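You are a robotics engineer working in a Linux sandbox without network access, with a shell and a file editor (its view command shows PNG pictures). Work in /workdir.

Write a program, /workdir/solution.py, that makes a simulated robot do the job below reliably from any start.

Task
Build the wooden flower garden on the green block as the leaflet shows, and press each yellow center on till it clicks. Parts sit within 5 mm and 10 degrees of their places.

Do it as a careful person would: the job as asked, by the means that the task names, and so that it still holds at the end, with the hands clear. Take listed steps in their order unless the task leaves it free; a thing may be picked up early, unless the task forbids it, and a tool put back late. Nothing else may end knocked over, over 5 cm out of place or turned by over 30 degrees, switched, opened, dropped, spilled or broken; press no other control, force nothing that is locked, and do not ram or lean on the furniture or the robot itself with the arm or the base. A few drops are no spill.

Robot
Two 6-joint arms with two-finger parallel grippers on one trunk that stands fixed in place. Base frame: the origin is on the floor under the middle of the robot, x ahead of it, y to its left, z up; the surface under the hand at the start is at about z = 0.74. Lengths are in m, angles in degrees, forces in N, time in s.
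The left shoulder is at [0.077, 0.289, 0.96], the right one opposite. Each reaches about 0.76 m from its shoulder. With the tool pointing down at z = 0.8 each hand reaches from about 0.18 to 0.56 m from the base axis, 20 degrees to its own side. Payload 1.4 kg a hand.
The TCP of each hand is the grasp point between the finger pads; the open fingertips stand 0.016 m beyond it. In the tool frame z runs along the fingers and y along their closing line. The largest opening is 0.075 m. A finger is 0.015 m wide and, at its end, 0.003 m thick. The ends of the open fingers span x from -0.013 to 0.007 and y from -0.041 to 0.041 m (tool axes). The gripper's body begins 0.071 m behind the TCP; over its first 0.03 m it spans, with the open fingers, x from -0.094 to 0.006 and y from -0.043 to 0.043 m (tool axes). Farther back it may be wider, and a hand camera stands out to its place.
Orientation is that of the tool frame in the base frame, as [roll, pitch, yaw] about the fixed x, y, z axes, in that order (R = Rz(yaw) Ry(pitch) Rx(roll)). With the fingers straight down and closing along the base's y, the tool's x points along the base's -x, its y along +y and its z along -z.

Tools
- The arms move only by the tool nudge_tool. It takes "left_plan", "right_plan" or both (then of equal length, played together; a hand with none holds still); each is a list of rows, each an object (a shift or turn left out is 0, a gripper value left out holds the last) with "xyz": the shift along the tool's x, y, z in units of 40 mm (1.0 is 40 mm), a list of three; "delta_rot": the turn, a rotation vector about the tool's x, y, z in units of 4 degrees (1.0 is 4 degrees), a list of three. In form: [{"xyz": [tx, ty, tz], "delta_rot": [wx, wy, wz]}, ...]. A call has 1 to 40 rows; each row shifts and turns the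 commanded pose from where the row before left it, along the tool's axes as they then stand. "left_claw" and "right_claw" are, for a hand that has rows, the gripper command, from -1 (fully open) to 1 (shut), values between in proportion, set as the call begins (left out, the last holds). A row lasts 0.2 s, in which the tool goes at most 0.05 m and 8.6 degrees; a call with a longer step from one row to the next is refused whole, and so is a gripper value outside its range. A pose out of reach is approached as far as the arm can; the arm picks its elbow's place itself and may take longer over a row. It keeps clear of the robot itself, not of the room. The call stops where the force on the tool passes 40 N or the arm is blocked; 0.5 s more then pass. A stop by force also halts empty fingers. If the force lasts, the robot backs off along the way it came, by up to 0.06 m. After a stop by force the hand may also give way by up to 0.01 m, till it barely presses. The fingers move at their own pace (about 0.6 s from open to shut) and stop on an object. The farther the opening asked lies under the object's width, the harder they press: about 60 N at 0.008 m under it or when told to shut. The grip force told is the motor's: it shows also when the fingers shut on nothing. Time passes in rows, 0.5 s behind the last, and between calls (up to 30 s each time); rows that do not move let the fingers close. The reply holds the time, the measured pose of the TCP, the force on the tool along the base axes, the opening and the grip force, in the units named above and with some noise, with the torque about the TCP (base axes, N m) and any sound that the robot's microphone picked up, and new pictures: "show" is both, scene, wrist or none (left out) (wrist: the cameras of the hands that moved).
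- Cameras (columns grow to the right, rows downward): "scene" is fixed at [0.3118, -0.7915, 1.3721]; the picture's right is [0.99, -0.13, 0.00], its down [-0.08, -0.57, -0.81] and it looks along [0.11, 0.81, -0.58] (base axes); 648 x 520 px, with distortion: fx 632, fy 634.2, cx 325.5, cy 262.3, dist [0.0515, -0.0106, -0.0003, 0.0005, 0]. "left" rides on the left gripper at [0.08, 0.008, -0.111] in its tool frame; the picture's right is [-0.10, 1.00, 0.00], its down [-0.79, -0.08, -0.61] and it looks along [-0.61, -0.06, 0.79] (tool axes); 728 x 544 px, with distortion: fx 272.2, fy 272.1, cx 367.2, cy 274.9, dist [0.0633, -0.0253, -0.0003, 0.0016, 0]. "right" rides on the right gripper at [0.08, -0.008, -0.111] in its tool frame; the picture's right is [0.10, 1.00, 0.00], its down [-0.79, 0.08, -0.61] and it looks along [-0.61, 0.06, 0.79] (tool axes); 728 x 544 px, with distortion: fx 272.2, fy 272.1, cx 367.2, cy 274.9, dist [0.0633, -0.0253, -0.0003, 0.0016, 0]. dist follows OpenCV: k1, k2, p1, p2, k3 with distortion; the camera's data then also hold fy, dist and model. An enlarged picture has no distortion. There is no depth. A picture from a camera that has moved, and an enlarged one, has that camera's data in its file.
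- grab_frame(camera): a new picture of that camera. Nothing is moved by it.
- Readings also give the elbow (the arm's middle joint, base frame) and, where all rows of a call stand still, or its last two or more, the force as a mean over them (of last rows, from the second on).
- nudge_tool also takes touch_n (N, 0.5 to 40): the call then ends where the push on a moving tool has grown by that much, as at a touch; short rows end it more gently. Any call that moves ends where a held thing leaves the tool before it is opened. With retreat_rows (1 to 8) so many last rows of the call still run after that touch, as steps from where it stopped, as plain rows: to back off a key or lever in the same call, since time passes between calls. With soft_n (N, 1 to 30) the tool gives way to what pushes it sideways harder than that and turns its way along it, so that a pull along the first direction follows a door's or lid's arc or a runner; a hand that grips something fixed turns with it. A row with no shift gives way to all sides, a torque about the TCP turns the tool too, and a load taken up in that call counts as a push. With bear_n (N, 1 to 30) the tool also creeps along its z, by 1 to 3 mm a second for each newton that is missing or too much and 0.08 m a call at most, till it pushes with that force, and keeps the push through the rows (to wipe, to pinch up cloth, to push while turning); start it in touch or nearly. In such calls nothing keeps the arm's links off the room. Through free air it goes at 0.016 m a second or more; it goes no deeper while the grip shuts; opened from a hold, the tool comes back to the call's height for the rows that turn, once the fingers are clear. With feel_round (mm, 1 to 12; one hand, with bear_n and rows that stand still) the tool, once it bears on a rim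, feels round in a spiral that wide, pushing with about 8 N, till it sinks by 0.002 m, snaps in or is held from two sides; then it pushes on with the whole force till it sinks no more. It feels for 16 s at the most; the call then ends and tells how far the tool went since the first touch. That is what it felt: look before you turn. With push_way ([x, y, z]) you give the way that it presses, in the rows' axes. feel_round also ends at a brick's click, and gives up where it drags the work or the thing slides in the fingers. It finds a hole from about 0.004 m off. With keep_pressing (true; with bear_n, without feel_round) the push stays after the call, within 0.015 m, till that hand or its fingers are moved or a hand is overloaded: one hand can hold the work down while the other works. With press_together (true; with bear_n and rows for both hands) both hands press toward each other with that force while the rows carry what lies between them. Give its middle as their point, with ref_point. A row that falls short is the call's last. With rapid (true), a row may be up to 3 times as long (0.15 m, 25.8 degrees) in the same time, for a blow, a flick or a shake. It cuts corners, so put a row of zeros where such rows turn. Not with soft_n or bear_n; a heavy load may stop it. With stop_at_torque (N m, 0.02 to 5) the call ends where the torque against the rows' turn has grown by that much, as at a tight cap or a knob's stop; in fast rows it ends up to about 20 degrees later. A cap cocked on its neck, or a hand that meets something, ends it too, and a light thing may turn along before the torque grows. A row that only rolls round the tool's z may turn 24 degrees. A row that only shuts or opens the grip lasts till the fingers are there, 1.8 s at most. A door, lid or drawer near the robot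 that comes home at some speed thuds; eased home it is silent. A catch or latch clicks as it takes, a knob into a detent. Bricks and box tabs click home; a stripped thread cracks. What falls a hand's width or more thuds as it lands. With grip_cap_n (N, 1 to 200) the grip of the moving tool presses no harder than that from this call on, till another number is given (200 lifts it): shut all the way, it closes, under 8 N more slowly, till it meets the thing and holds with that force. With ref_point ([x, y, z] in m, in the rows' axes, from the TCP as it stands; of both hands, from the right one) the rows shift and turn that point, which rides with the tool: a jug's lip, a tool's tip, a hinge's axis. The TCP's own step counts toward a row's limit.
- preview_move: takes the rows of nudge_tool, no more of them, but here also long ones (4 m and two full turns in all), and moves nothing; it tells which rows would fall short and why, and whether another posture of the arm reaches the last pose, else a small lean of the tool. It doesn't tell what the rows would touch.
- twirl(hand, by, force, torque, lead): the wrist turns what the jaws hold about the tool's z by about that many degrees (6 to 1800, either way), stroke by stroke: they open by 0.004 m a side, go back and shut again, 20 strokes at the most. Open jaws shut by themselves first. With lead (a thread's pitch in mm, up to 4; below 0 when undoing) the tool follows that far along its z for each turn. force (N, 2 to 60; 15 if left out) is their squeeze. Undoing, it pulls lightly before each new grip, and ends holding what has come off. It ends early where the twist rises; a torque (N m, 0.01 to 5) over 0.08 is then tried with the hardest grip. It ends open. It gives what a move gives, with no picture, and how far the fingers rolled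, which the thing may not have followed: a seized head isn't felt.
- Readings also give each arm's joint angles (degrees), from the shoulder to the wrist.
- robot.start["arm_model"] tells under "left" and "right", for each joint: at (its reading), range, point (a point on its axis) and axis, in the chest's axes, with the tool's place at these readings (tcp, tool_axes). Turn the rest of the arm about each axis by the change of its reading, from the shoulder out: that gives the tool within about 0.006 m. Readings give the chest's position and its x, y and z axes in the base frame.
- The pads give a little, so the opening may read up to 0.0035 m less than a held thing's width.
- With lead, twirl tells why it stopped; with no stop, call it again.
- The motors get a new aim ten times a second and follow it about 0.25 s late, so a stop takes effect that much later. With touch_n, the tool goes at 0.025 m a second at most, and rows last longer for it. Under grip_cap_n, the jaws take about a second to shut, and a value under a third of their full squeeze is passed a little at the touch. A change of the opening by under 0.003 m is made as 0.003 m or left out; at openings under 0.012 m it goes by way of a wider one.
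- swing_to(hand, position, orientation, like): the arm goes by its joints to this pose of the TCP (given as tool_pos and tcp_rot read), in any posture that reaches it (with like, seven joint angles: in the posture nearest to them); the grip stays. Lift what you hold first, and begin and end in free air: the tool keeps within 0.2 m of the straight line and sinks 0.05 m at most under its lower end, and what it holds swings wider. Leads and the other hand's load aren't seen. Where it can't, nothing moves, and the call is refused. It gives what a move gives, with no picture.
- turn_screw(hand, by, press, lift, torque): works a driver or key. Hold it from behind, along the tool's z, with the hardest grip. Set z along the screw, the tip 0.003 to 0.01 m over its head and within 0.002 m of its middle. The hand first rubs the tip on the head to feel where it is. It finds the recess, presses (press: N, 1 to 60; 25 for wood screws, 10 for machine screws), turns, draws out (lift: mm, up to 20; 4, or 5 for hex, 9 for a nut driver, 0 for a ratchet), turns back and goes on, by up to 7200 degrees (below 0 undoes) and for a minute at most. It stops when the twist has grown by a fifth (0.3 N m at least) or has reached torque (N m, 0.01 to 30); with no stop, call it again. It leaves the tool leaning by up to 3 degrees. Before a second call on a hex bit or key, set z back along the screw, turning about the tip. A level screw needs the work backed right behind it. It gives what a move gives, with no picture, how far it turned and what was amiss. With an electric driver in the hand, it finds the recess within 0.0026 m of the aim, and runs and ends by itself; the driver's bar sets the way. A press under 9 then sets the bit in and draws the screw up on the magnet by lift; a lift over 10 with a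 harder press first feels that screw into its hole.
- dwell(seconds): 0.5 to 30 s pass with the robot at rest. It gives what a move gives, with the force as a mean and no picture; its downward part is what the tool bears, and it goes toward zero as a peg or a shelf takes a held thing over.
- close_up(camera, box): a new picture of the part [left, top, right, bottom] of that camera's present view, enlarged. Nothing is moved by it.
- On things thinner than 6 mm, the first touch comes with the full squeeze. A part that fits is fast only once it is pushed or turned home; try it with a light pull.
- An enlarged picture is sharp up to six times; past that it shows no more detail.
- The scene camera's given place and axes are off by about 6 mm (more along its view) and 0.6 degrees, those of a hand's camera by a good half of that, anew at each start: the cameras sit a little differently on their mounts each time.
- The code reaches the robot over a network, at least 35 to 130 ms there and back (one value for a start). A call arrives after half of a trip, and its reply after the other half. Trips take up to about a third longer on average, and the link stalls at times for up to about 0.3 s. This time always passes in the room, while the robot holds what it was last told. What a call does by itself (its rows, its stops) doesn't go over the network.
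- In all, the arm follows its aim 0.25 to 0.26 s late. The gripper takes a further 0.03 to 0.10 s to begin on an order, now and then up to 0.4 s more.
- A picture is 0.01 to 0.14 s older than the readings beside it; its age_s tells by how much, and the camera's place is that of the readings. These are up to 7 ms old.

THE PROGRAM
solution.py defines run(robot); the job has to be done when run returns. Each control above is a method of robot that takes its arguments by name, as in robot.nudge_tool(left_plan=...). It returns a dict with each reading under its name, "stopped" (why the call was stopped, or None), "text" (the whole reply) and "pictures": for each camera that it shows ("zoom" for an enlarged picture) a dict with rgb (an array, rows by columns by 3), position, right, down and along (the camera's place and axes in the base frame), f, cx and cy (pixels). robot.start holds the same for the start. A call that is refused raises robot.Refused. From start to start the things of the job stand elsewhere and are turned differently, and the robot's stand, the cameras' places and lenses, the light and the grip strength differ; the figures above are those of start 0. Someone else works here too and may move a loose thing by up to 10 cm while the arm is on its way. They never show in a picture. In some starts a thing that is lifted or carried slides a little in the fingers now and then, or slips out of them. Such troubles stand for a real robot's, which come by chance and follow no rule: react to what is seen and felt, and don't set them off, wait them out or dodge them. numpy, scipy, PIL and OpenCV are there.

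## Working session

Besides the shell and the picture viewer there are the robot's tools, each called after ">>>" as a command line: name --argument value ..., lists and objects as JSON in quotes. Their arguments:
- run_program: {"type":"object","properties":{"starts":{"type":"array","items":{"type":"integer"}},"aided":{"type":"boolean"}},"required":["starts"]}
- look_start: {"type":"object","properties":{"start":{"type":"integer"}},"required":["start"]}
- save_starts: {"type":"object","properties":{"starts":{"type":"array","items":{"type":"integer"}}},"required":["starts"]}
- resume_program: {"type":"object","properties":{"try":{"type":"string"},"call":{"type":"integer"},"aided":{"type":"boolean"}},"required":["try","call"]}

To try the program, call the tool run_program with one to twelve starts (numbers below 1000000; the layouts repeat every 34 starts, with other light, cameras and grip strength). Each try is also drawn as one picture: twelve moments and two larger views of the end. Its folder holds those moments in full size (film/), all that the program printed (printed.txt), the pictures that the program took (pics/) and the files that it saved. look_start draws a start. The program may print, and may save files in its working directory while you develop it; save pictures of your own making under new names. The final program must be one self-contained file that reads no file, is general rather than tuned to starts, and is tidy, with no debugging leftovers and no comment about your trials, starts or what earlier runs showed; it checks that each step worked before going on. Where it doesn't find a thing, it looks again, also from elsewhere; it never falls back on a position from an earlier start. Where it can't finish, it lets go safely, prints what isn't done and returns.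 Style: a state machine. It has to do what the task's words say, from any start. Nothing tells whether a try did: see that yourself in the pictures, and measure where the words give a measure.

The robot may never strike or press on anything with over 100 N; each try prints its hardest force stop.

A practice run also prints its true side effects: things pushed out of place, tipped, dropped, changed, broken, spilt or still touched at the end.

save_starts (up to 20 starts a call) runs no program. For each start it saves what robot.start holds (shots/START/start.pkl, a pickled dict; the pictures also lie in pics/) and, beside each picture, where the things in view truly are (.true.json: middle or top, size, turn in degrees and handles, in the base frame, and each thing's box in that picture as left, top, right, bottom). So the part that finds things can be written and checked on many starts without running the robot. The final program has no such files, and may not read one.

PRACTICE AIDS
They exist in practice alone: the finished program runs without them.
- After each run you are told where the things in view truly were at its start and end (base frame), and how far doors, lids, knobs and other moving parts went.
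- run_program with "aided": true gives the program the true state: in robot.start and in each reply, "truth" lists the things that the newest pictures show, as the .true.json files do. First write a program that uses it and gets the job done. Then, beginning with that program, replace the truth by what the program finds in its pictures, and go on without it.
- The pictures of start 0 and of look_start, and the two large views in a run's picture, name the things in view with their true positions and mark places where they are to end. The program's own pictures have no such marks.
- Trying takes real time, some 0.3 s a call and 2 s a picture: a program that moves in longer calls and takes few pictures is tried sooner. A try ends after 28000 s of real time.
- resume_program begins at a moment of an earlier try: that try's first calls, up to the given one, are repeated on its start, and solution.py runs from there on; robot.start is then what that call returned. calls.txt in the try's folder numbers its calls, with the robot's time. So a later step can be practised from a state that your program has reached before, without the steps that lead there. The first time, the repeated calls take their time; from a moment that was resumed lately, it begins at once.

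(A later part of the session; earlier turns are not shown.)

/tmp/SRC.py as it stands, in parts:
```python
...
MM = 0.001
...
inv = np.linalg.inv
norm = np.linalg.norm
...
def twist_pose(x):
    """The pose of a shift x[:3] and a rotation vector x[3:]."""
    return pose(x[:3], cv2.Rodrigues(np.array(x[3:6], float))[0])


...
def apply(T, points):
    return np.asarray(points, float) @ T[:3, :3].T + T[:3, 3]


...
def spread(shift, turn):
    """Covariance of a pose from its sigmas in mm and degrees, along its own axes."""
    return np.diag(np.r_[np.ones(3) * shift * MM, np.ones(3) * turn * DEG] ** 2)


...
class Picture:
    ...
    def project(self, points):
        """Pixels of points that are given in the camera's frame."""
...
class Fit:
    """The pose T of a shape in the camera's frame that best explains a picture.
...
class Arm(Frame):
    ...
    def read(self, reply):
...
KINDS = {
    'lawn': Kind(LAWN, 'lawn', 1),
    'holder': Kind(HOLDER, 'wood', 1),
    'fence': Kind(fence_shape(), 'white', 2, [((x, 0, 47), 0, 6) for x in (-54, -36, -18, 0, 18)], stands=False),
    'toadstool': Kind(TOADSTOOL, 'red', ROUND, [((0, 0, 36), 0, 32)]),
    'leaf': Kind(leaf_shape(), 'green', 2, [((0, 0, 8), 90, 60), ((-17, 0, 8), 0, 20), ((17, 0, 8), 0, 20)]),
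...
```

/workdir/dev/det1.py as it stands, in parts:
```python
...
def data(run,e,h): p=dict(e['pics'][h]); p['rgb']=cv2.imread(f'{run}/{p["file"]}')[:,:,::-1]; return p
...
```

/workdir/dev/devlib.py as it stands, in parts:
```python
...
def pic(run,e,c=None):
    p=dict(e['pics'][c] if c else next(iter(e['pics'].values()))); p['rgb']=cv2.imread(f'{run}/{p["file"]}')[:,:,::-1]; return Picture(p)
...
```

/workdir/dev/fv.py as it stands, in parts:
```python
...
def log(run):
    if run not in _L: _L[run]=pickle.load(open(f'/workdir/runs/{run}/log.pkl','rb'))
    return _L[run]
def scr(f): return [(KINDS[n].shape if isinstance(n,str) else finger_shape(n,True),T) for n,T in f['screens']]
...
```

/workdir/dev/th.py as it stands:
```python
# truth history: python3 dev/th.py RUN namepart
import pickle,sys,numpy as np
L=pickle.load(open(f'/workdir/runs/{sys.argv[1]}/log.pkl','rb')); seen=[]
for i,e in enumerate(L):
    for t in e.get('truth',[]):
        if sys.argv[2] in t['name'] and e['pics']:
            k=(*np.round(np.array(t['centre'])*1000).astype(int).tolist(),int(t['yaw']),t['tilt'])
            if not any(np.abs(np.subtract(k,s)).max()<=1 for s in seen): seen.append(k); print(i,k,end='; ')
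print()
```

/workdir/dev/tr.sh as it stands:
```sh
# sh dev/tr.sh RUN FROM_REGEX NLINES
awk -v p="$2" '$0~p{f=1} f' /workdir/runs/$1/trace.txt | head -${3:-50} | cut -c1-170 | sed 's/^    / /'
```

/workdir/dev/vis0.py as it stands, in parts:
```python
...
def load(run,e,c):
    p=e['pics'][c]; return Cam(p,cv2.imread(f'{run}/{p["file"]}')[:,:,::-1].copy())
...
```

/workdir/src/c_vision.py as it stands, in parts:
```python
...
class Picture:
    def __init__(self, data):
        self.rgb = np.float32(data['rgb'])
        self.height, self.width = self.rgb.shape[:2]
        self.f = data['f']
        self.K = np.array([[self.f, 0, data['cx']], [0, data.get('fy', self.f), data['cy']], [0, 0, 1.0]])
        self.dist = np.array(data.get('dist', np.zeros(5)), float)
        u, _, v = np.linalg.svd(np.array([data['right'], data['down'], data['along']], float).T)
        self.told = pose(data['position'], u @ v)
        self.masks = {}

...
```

View /workdir/dev/t1.png

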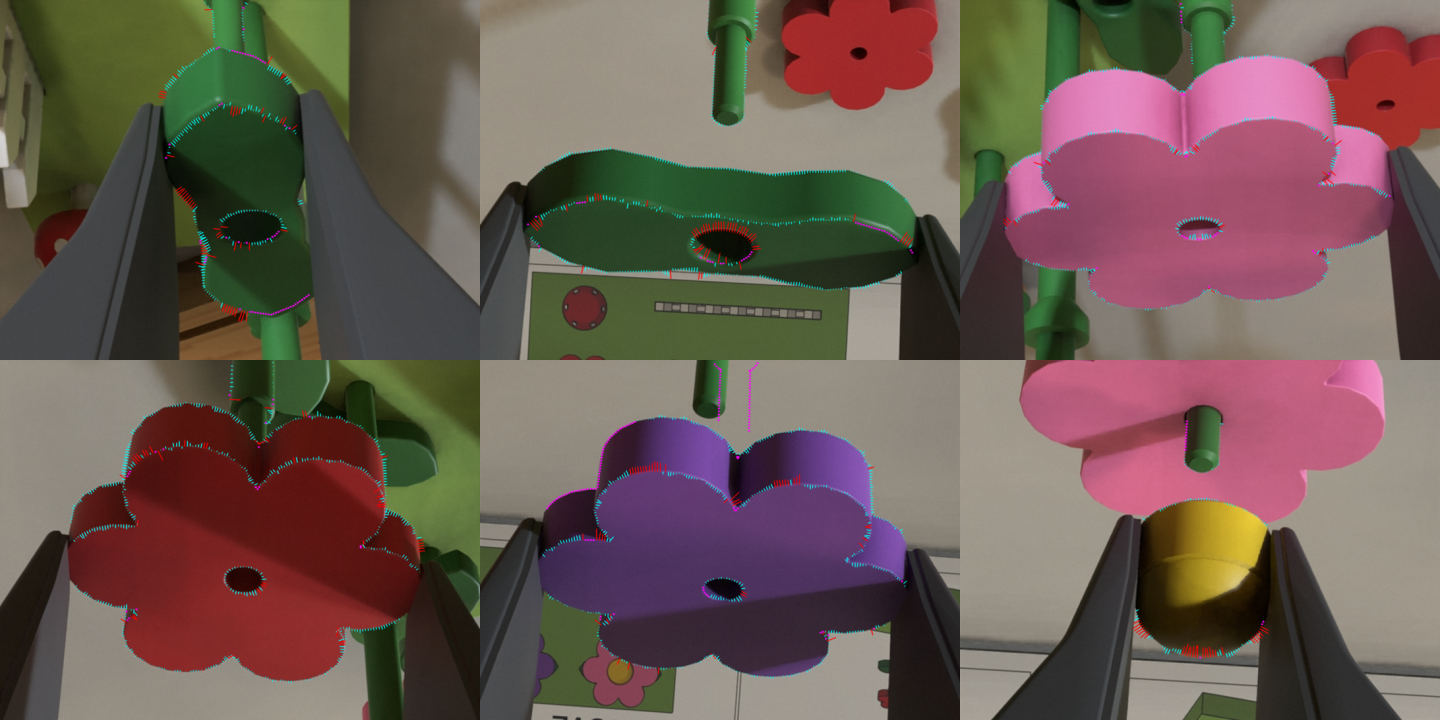

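```bash
cd /workdir && export OMP_NUM_THREADS=1 && cat > dev/wz.py <<'E'
# register zoom pictures against the wide picture before them
from fv import *
for run in sys.argv[1:]:
    L=log(run); R=[]
    for n,e in enumerate(L):
        if e['call']=='close_up' and L[n-1]['pics'] and L[n-1]['call']!='close_up':
            Z=pic('/workdir/runs/'+run,e); W=pic('/workdir/runs/'+run,L[n-1])
            k=W.f/Z.f*2; w,h=int(Z.width*k),int(Z.height*k)
            u,v=np.meshgrid((np.arange(w)+.5)*Z.width/w-.5,(np.arange(h)+.5)*Z.height/h-.5)
            rays=Z.rays(np.c_[u.ravel(),v.ravel()]); px=np.float32(W.project(rays)).reshape(h,w,2)
            a=cv2.remap(W.rgb,px,None,cv2.INTER_CUBIC).mean(2); b=cv2.GaussianBlur(cv2.resize(Z.rgb,(w,h),interpolation=cv2.INTER_AREA).mean(2),(0,0),1.2)
            try: c,M=cv2.findTransformECC(b,a,np.eye(2,3,dtype='f'),cv2.MOTION_AFFINE,(3,60,1e-5),None,1)
            except: continue
            d=(M@[w/2,h/2,1]-[w/2,h/2])/2; R.append([*d,(M[0,0]-1)*100,(M[1,1]-1)*100,c,Z.f/W.f,*px[h//2,w//2],e['kw']['camera']=='left',norm(Z.told[:3,3]-W.told[:3,3])/MM])
    R=np.array(R); print(run); print(R[:14]); print('med',np.median(R,0),'\nsd ',R.std(0))
E
python3 dev/wz.py 014_start0 014_start2
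```

```text
014_start0
[[ -0.21  -0.41  -0.06  -0.06   0.99   2.11 376.74 143.90   0.00   0.00]
 [ -0.35  -0.26  -0.10   0.12   0.99   2.19 378.68 162.19   0.00   0.10]
 [ -0.35  -0.28  -0.19  -0.80   0.99   5.67 368.67 186.44   0.00   0.00]
 [ -0.39  -0.32  -0.18   0.51   0.98   6.04 370.62 190.89   0.00   0.10]
 [ -0.27  -0.35   0.05  -0.11   0.99   2.84 374.47 161.16   0.00   0.14]
 [ -0.30  -0.36  -0.35  -0.87   0.99   6.10 370.74 107.07   0.00   0.00]
 [ -0.34  -0.38  -0.14  -0.42   0.99   6.05 374.17 116.09   0.00   0.00]
 [ -0.32  -0.34   0.06  -0.02   0.99   3.72 370.50 186.48   0.00   0.00]
 [ -0.34  -0.25   0.58  -0.57   0.98   6.07 370.43 148.79   0.00   0.00]
 [ -0.30  -0.26  -0.03   0.13   0.99   3.76 375.39 185.21   0.00   0.14]
 [ -0.39  -0.09   0.00  -0.06   0.99   6.01 370.16 156.28   0.00   0.00]
 [ -0.32   0.15   0.14  -1.04   1.00   5.42 365.61 199.22   1.00   0.14]
 [ -0.40  -0.25   0.18  -0.52   0.99   5.76 369.59 252.31   1.00   0.14]
 [ -0.26  -0.26  -0.51  -1.44   1.00   5.55 368.15 161.09   1.00   0.00]]
med [ -0.31  -0.30  -0.04  -0.16   0.99   5.55 368.67 187.99   0.00   0.10] 
sd  [  0.11   0.19   0.28   0.69   0.01   1.10   5.56  40.61   0.42   0.09]
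014_start2
[[ -0.32   0.19  -0.03  -0.87   0.99   2.00 387.13 142.61   0.00   0.10]
 [ -0.24  -0.21   0.01  -0.08   0.99   2.10 385.83 153.12   0.00   0.00]
 [ -0.34  -0.29  -0.14  -0.77   0.99   5.59 375.63 179.81   0.00   0.00]
 [ -0.20  -0.23   0.84   0.03   0.97   6.00 379.12 189.42   0.00   0.00]
 [ -0.33  -0.29   0.12  -0.05   0.99   3.34 378.52 171.57   0.00   0.00]
 [ -0.07  -0.33  -0.89  -1.16   0.99   6.09 372.46 122.35   0.00   0.10]
 [ -0.29  -0.33   0.02   0.05   0.99   3.67 374.89 180.09   0.00   0.00]
 [  0.07  -2.65   0.06   0.03   0.98   6.08 376.41 139.40   0.00   1.45]
 [ -0.33  -0.24   0.21  -0.10   0.99   4.87 375.03 199.29   0.00   0.10]
 [ -0.24  -0.16   0.69   0.70   0.98   6.05 376.64 180.48   0.00   0.10]
 [ -0.22  -0.39  -0.16  -1.70   1.00   6.00 380.11 187.71   0.00   0.00]
 [ -0.40  -0.46   0.01  -0.25   0.99   5.30 374.06 233.96   0.00   0.33]
 [ -0.57  -0.30  -0.18   0.39   0.99   6.05 370.68 183.93   0.00   0.00]
 [ -0.29  -0.40  -0.06  -0.38   0.99   5.34 374.52 236.21   0.00   0.10]]
med [ -0.31  -0.31   0.01  -0.40   0.99   5.50 375.05 185.82   0.00   0.00] 
sd  [  0.25   0.52   0.36   0.54   0.00   1.15   4.56  35.89   0.33   0.29]
```

```bash
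cd /workdir && export OMP_NUM_THREADS=1 && python3 - <<'E'
import re
p='src/c_vision.py'; s=open(p).read()
s=s.replace("""        self.K = np.array([[self.f, 0, data['cx']], [0, data.get('fy', self.f), data['cy']], [0, 0, 1.0]])""","""        self.K = np.array([[self.f, 0, data['cx'] - 0.5], [0, data.get('fy', self.f), data['cy'] - 0.5], [0, 0, 1.0]])""")
open(p,'w').write(s)
E
python3 dev/wz.py 014_start0 | tail -2; python3 dev/sm.py 014_start2 | cut -c1-330; rm -f dev/t1.png; python3 dev/fv.py -w 360 014_start0:56:stem 014_start0:57 014_start0:129:stem 014_start0:130 014_start0:245:stem 014_start0:328:stem 014_start0:379:stem 014_start0:429:stem
```

```text
med [  0.07   0.10  -0.06  -0.17   0.99   5.55 368.26 187.58   0.00   0.10] 
sd  [  0.12   0.19   0.28   0.69   0.01   1.10   5.58  40.60   0.42   0.09]

@10 fence right 15 x15 c3.2: SI@18... (-0.2,-0.1)>11 SE@26 0.3 -0.2
@31 toadstool right 22 x-4 c1.0: SI@38.. (0.4,0.3)>11 SE@44 -0.5 -1.4 !toad#49(0.66 n23)
@49 long stem right 15 x-3 c0.4: SI@56.... (0.6,0.2)>11 SE@66 -0.7 -1.5
@71 middling stem right 15 x-3 c1.1: !midd#72(0.68 n36) SI@78.... (-0.6,0.1)>12 SE@88 -0.4 -0.8 !lawn#93(0.66 n46)
@93 short stem right 8 x-1 c1.2: SI@100.. (-0.2,-0.3)>13 SE@106 0.4 -0.0
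@111 leaf right 22 x-0 c2.5: SI@118 !lawn#118(0.11 n13) !lawn#118(0.07 n8) !shor#118(0.52 n23) !shor#119(0.49 n46)... (-0.7,0.1)>36 SE@126 -1.2 -2.0
@131 leaf right 22 x-0 c2.0: SI@138.... (0.2,-0.3)>40..... (-0.2,0.4)>41.. (-0.0,0.6)>40..... (0.5,-0.7)>41..... (0.6,-0.7)>40... (-0.5,-0.3)>40 SI@194.... (-0.7,0.4)>41..... (0.4,-0.2)>40... (0.0,-0.5)>34 SE@222 -1.3 -2.4
@227 leaf right 29 x-0 c1.7: SI@234 !long#234(0.09 n6) !long#235(0.00 n0).. (-0.4,-0.1)>56... (-0.4,0.4)>59... (-0.6,0.0)>59.... (0.2,-0.1)>59... (-0.2,-0.3)>59.... (-0.1,-0.2)>59 SI@280 !long#280(0.03 n2) !long#281(0.02 n2).... (0.2,0.8)>59.... (0.4,-0.1)>59... (-0.5,-0.5)>42..... (0.6,1.0)>42... (-0.4,0.4)>42.... (-0.0,0.5)>42
@347 pink blossom left 22 x-0 c1.1: SI@355... (0.2,0.1)>11 SE@363 -0.1 -2.3
@368 red blossom right 29 x-0 c1.2: SI@376 !midd#376(0.33 n9)... (0.1,-0.0)>11 SE@384 -0.0 -1.2
@389 purple blossom left 29 x-0 c1.0: <RECOVER @395 the fingers missed the purple blossom>
014_start0:56:stem long stem sup 0.68 n55 [ 0.93  0.55 -0.40  0.13 -0.13 -0.05]
014_start0:57 long stem sup 0.89 n124 [-4.74  0.25  5.01  0.09 -0.05  0.32]
014_start0:57 lawn sup 1.00 n77 [-0.19  0.07  0.12  0.02  0.04 -0.06]
014_start0:129:stem middling stem sup 0.60 n41 [ 1.42  0.16 -0.91 -0.02 -0.38 -0.01]
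014_start0:130 middling stem sup 1.00 n150 [ 1.13  0.01 -0.94 -0.11 -1.49 -0.08]
014_start0:130 lawn sup 0.88 n114 [-0.07  0.15  0.19  0.04  0.01 -0.04]
014_start0:245:stem middling stem sup 0.69 n36 [-0.04  0.08  0.05 -0.13 -0.01  0.01]
014_start0:328:stem short stem sup 0.26 n5 [-0.00  0.00  0.00 -0.00  0.00 -0.00]
014_start0:379:stem middling stem sup 0.64 n7 [ 0.01  0.04 -0.00 -0.05  0.01  0.00]
014_start0:429:stem long stem sup 0.07 n3 [-0.00 -0.00  0.00 -0.00 -0.00  0.00]
```

View /workdir/dev/t1.png

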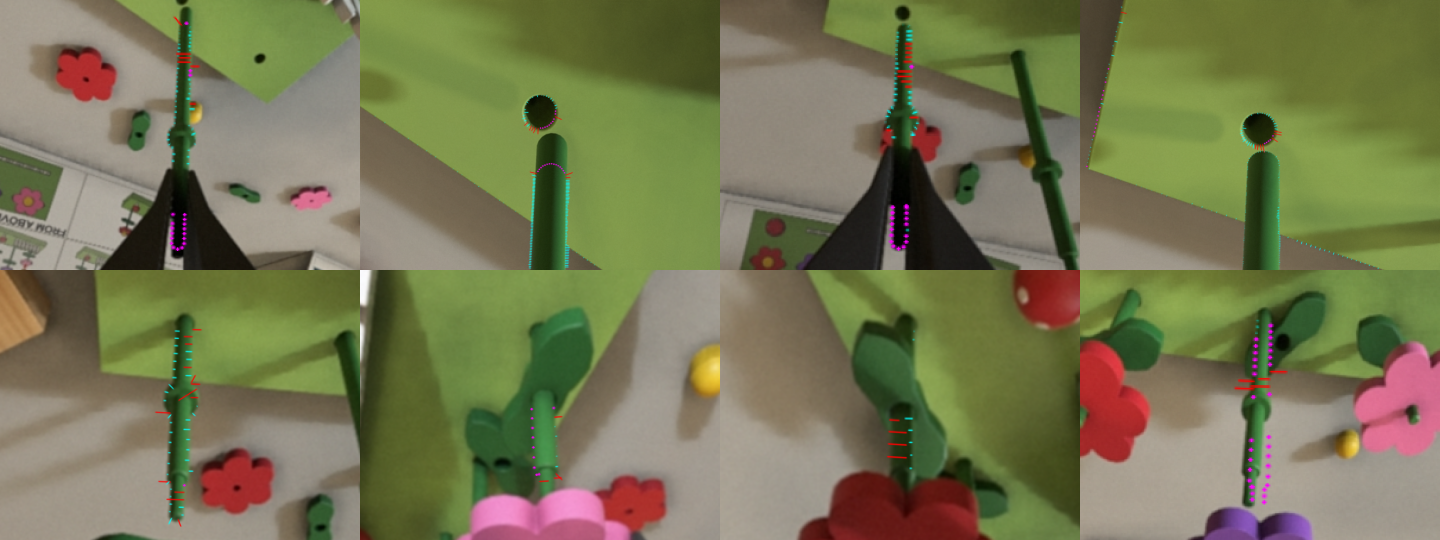

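```bash
cd /workdir && export OMP_NUM_THREADS=1 && cat > dev/ms.py <<'E'
# multi-start statistics on logged stem fits
from fv import *
for a in sys.argv[1:]:
    run,n=a.split(':'); n=int(n); e=log(run)[n]; P=pic('/workdir/runs/'+run,e)
    f=[f for f in e['extra']['fits'] if 'stem' in f['name']][0]; sh=KINDS[f['name']].shape
    held=np.trace(f['prior'][:3,:3])>2e-5
    cov=f['prior']+(0 if held else spread([.2,.2,.1],[1.8,1.8,0])); S=scr(f); end=[0,0,0 if held else sh.points[:,2].max()]
    t=time.time(); F=[Fit(P,sh,f['guess'],cov,S)]; dt=time.time()-t; dice=np.random.default_rng(0)
    F.append(Fit(P,sh,f['guess'],cov,S,None,cov/16))
    for k in range(14): F.append(Fit(P,sh,f['guess'],cov,S,f['guess']@twist_pose(dice.multivariate_normal(np.zeros(6),cov)),cov/6))
    px=np.array([P.project(apply(x.T,end)) for x in F]); b=np.argmax([x.count for x in F])
    print(a,'held' if held else '','%.2fs'%dt,'best %.2f n%d'%(F[b].support,F[b].count),(apply(inv(f['guess'])@F[b].T,end)-end)/MM,' '.join('%d%s'%(x.count,'*'*int(norm(p-px[b])<P.f/500)) for x,p in zip(F,px)))
E
python3 dev/ms.py 014_start0:{56,57,104,105,129,130,152,173,245,246,269,329,380,429,430,474,575,600} 014_start2:{57,79,101,119,139,195,234,235,281,356,377}
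```

```text
014_start0:56 held 0.03s best 0.70 n57 [12.05  0.46 -1.95] 55 54 56 54 57* 56 54 55 54 57* 57* 55 55 57* 54 57*
014_start0:57  0.04s best 0.89 n126 [-9.79 -0.20  4.16] 125 125 125* 125* 125 126* 125* 126* 125 126* 125* 125 2 125* 125* 125*
014_start0:104  0.03s best 0.65 n57 [ 0.28  0.22 -0.85] 56* 56* 54 55* 53 54* 55 56* 54 54 57* 53 54* 55* 54 48
014_start0:105  0.06s best 0.90 n186 [ 7.41  0.33 -0.72] 184* 182* 181* 186* 180 182* 184* 183* 18 1 79 182* 183* 79 185* 183*
014_start0:129 held 0.03s best 0.60 n41 [ 1.42  0.16 -0.91] 41* 39* 39* 36* 40 39* 39* 39* 39* 39* 39* 39* 39 40 36* 38*
014_start0:130 held 0.05s best 1.00 n150 [ 1.13  0.01 -0.94] 150* 150* 150* 123 126 125 124 150* 150* 150* 124 150* 134 126 124 150*
014_start0:152  0.04s best 1.00 n134 [-1.13  0.11  0.75] 134* 134* 134* 134* 134* 134* 134* 134* 134* 134* 134* 134* 134* 134* 134* 134*
014_start0:173  0.03s best 0.90 n28 [ 0.27 -0.06 -0.07] 28* 28* 28* 28* 14 28* 28* 14 28* 28* 28* 28* 14 28* 28* 28*
014_start0:245  0.03s best 0.85 n46 [-0.04  1.81 -0.04] 46* 46* 46* 46* 46* 46* 46* 46* 46* 46* 46* 46* 46* 46* 46* 46*
014_start0:246  0.04s best 0.98 n88 [-0.05  1.49  0.06] 88* 88* 88* 57 88* 88* 88* 88* 88* 61 65 88* 88* 61 64 62
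014_start0:269  0.04s best 0.99 n88 [-0.08  0.75  0.41] 88* 88* 88* 44 62 44 88* 88* 88* 44 44 88* 28 44 88* 44
014_start0:329  0.03s best 0.85 n33 [ 1.11  0.43  0.09] 33* 33* 33* 33* 0 33* 33* 33* 33* 33* 33* 0 33* 33* 33* 33*
014_start0:380  0.03s best 0.72 n21 [-0.45 -0.66 -0.02] 18 16* 21* 6 6 19 10 17* 20 21* 6 13 3 6 15* 17
014_start0:429  0.03s best 0.57 n26 [ 4.24 -6.13 -0.18] 24 26* 21 26* 26* 26* 26* 26* 20 26* 21 26* 26* 20 26* 3
014_start0:430  0.03s best 1.00 n39 [ 4.41 -6.20 -0.14] 34 34 39* 0 0 0 38* 17 39* 0 0 0 34 0 38* 0
014_start0:474  0.03s best 1.00 n34 [ 4.74 -6.78 -0.16] 34* 4 12 0 34* 0 17 34* 34* 0 0 0 34* 0 17 0
014_start0:575  0.03s best 0.74 n32 [ 0.17  0.34  0.02] 32* 32* 32* 13* 32* 32* 32* 32* 32* 13* 13* 32* 32* 13* 32* 11
014_start0:600  0.03s best 0.76 n32 [-0.34  1.39  0.03] 32* 32* 32* 3 32* 32* 13 32* 32* 0 14 32* 11 14 13 32*
014_start2:57  0.05s best 0.96 n158 [-1.96  0.05  0.53] 158* 158* 158* 158* 158* 158* 158* 158* 158* 158* 158* 158* 158* 158* 158* 158*
014_start2:79  0.04s best 1.00 n142 [-1.40  0.09  0.16] 142* 142* 142* 142* 142* 142* 142* 142* 142* 142* 142* 142* 5 142* 142* 142*
014_start2:101  0.04s best 0.89 n138 [-1.29  0.09  0.96] 138* 138* 138* 138* 138* 138* 138* 138* 138* 138* 138* 138* 138* 138* 138* 138*
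014_start2:119  0.04s best 0.55 n51 [ 0.67 -1.80  0.09] 51* 51* 51* 51* 1 51* 51* 35 51* 51* 51* 50* 0 51* 1 1
014_start2:139  0.04s best 0.99 n91 [ 0.21 -1.18  0.12] 91* 91* 91* 91* 55 91* 91* 91* 91* 91* 91* 66 66 91* 91* 17
014_start2:195  0.04s best 0.99 n90 [ 0.23 -0.43  0.11] 90* 90* 90* 90* 56 19 90* 90* 90* 90* 18 90* 29 19 90* 30
014_start2:234  0.03s best 0.96 n66 [ 6.33 -7.62 -0.29] 66* 66* 66* 66* 66* 66* 66* 66* 61* 66* 66* 66* 66* 66* 66* 66*
014_start2:235  0.04s best 1.00 n99 [ 6.39 -8.19 -0.17] 99* 22 86 98* 26 22 98* 25 26 98* 98* 26 29 98* 93* 26
014_start2:281  0.04s best 1.00 n81 [-7.76  5.41 -0.18] 81* 2 2 2 81* 81* 2 81* 55 2 2 81* 2 2 2 55
014_start2:356  0.03s best 1.00 n44 [-0.69 -0.70  0.11] 44* 44* 44* 44* 44* 44* 44* 44* 44* 44* 44* 44* 44* 44* 44* 5
014_start2:377  0.03s best 0.90 n44 [ 2.21 -0.07  0.07] 44* 44* 44* 44* 11 44* 44* 44* 44* 44* 11 11 44* 44* 44* 44*
```

```bash
cd /workdir && sh dev/tr.sh 014_start0 'SEAT @582' 13; sh dev/tr.sh 014_start0 'SEAT @611' 12; python3 - <<'E'
import pickle
L=pickle.load(open('/workdir/runs/014_start0/log.pkl','rb'))
for n in (587,589,591,617,618): print(n,L[n]['text'].replace('\n',' | ')[-420:] if n in(587,589) else '', L[n]['right_joint angles'],L[n]['right_moment'])
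E
python3 dev/th.py 014_start0 center; python3 dev/th.py 014_start0 stem
```

```text
SEAT @582 t956
 @583 t958 off [-3.4 4.6 0.8] F [1.2 0.4 4.7] op 17.7 sq 60  
 @584 t960 off [-3.9 4.9 -0.5] F [-0.2 0.0 10.7] op 17.7 sq 60  
 @585 t962 off [-3.7 5.0 -2.2] F [0.5 0.7 17.3] op 17.7 sq 60  
 @586 t964 off [-1.8 2.6 -4.5] F [-0.1 0.0 21.8] op 17.7 sq 60  
 @587 t966 off [-0.0 0.4 -10.0] F [0.6 0.0 26.3] op 17.7 sq 60  
 @588 t968 off [0.4 0.0 -11.2] F [0.4 0.0 34.4] op 17.7 sq 61  
 @589 t969 off [-4.1 7.0 -1.5] F [-1.1 0.3 9.0] op 17.7 sq 60 STOP stops so far: 1 stopped in row 3 (right hand): the arm was blocked (hand on something outside); the 
RELEASE @589 t969
 @590 t970 off [-4.0 7.0 -1.0] F [-0.9 0.7 4.9] op 17.7 sq 60  
 @591 t971 off [-4.2 7.6 -0.6] F [1.3 0.7 3.4] op 27.6 sq 0  
 @592 t973 off [414.4 -37.9 894.9] F [-0.5 0.2 -0.7] op 27.6 sq 0  
CHECK @592 t973
SEAT @611 t1008
 @612 t1010 off [-4.4 12.1 7.8] F [0.8 1.3 7.9] op 17.1 sq 60  
 @613 t1012 off [-5.4 13.1 6.7] F [-0.4 0.3 12.3] op 17.1 sq 60  
 @614 t1014 off [-6.0 11.7 5.0] F [-0.9 0.5 18.3] op 17.1 sq 60  
 @615 t1016 off [-7.5 5.9 -3.2] F [0.0 0.2 21.9] op 17.1 sq 60  
 @616 t1018 off [-10.0 6.3 -6.6] F [-1.1 1.5 27.7] op 17.1 sq 60  
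 @617 t1019 off [-11.0 7.7 -8.2] F [0.2 0.7 34.3] op 17.1 sq 60  
 @618 t1021 off [-13.9 15.7 0.9] F [-1.9 -0.1 8.2] op 17.1 sq 60 STOP stops so far: 2, the hardest at 42 N stopped in row 6 (right hand): the force on the tool passed 
RELEASE @618 t1021
 @619 t1022 off [-13.5 13.9 1.5] F [-1.4 -1.5 6.2] op 17.1 sq 60  
 @620 t1023 off [-13.8 14.8 1.7] F [0.9 -0.8 2.0] op 27.9 sq 0  
 @621 t1025 off [425.1 -175.0 932.4] F [0.2 -0.3 -1.2] op 27.9 sq 0  
587 right_ft_force: [0.6, 0.0, 26.3] | right_moment: [-0.05, -0.1, 0.01] | right_opening: 0.0177 | right_finger_force: 60.1 | right_joint angles: [38.3, 33.4, 0.0, 91.2, 39.5, 101.8, 33.0] | right_elbow: [0.19, -0.198, 1.1799] | right joints allow a turn about the tool's z of: [80.0, -160.0] | chest position: [-0.0002, -0.0001, 0.9602] | chest axes: [[1.0, 0.0, 0.0004], [0.0, 1.0, 0.0], [-0.0004, 0.0, 1.0]] | heard: snap [38.3, 33.4, 0.0, 91.2, 39.5, 101.8, 33.0] [-0.05, -0.1, 0.01]
589 ht_joint angles: [38.3, 32.4, 0.0, 91.1, 38.4, 102.1, 32.9] | right_elbow: [0.187, -0.2, 1.1831] | right joints allow a turn about the tool's z of: [80.0, -160.0] | chest position: [-0.0, -0.0001, 0.9602] | chest axes: [[1.0, 0.0, 0.0002], [0.0, 1.0, 0.0], [-0.0002, 0.0, 1.0]] | stops so far: 1 | stopped in row 3 (right hand): the arm was blocked (hand on something outside); the commanded pose is now the measured one [38.3, 32.4, 0.0, 91.1, 38.4, 102.1, 32.9] [-0.02, 0.06, -0.03]
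591  [38.3, 32.3, 0.0, 91.1, 38.2, 102.1, 33.0] [-0.01, -0.01, 0.0]
617  [18.6, 16.0, 0.0, 110.2, 33.2, 92.7, 15.4] [0.02, -0.47, 0.01]
618  [18.6, 15.0, 0.0, 110.0, 31.8, 92.6, 15.6] [-0.01, -0.09, -0.03]
0 (268, -34, 748, 86, 0); 0 (497, -29, 748, 60, 0); 0 (324, 145, 748, 16, 0); 574 (407, -35, 873, -40, 1); 592 (408, -36, 851, -38, 0); 599 (416, -189, 900, 30, 1); 621 (421, -180, 882, 36, 4); 
0 (400, -345, 797, -149, 0); 0 (443, -319, 830, -149, 0); 0 (358, -371, 812, -149, 0); 0 (367, -340, 752, -149, 0); 56 (410, -109, 865, -118, 1); 104 (408, -113, 860, -115, 8); 122 (415, -109, 832, -116, 3); 129 (415, -184, 847, -132, 1); 129 (367, -338, 752, -148, 0); 144 (415, -186, 815, -132, 0); 151 (406, -35, 834, -118, 0); 164 (408, -36, 800, -118, 0); 321 (412, -111, 832, -120, 0); 371 (408, -36, 799, -121, 0); 422 (416, -186, 814, -113, 0); 567 (411, -109, 832, -120, 2); 592 (408, -108, 832, -121, 3); 621 (419, -183, 815, -120, 4); 
```

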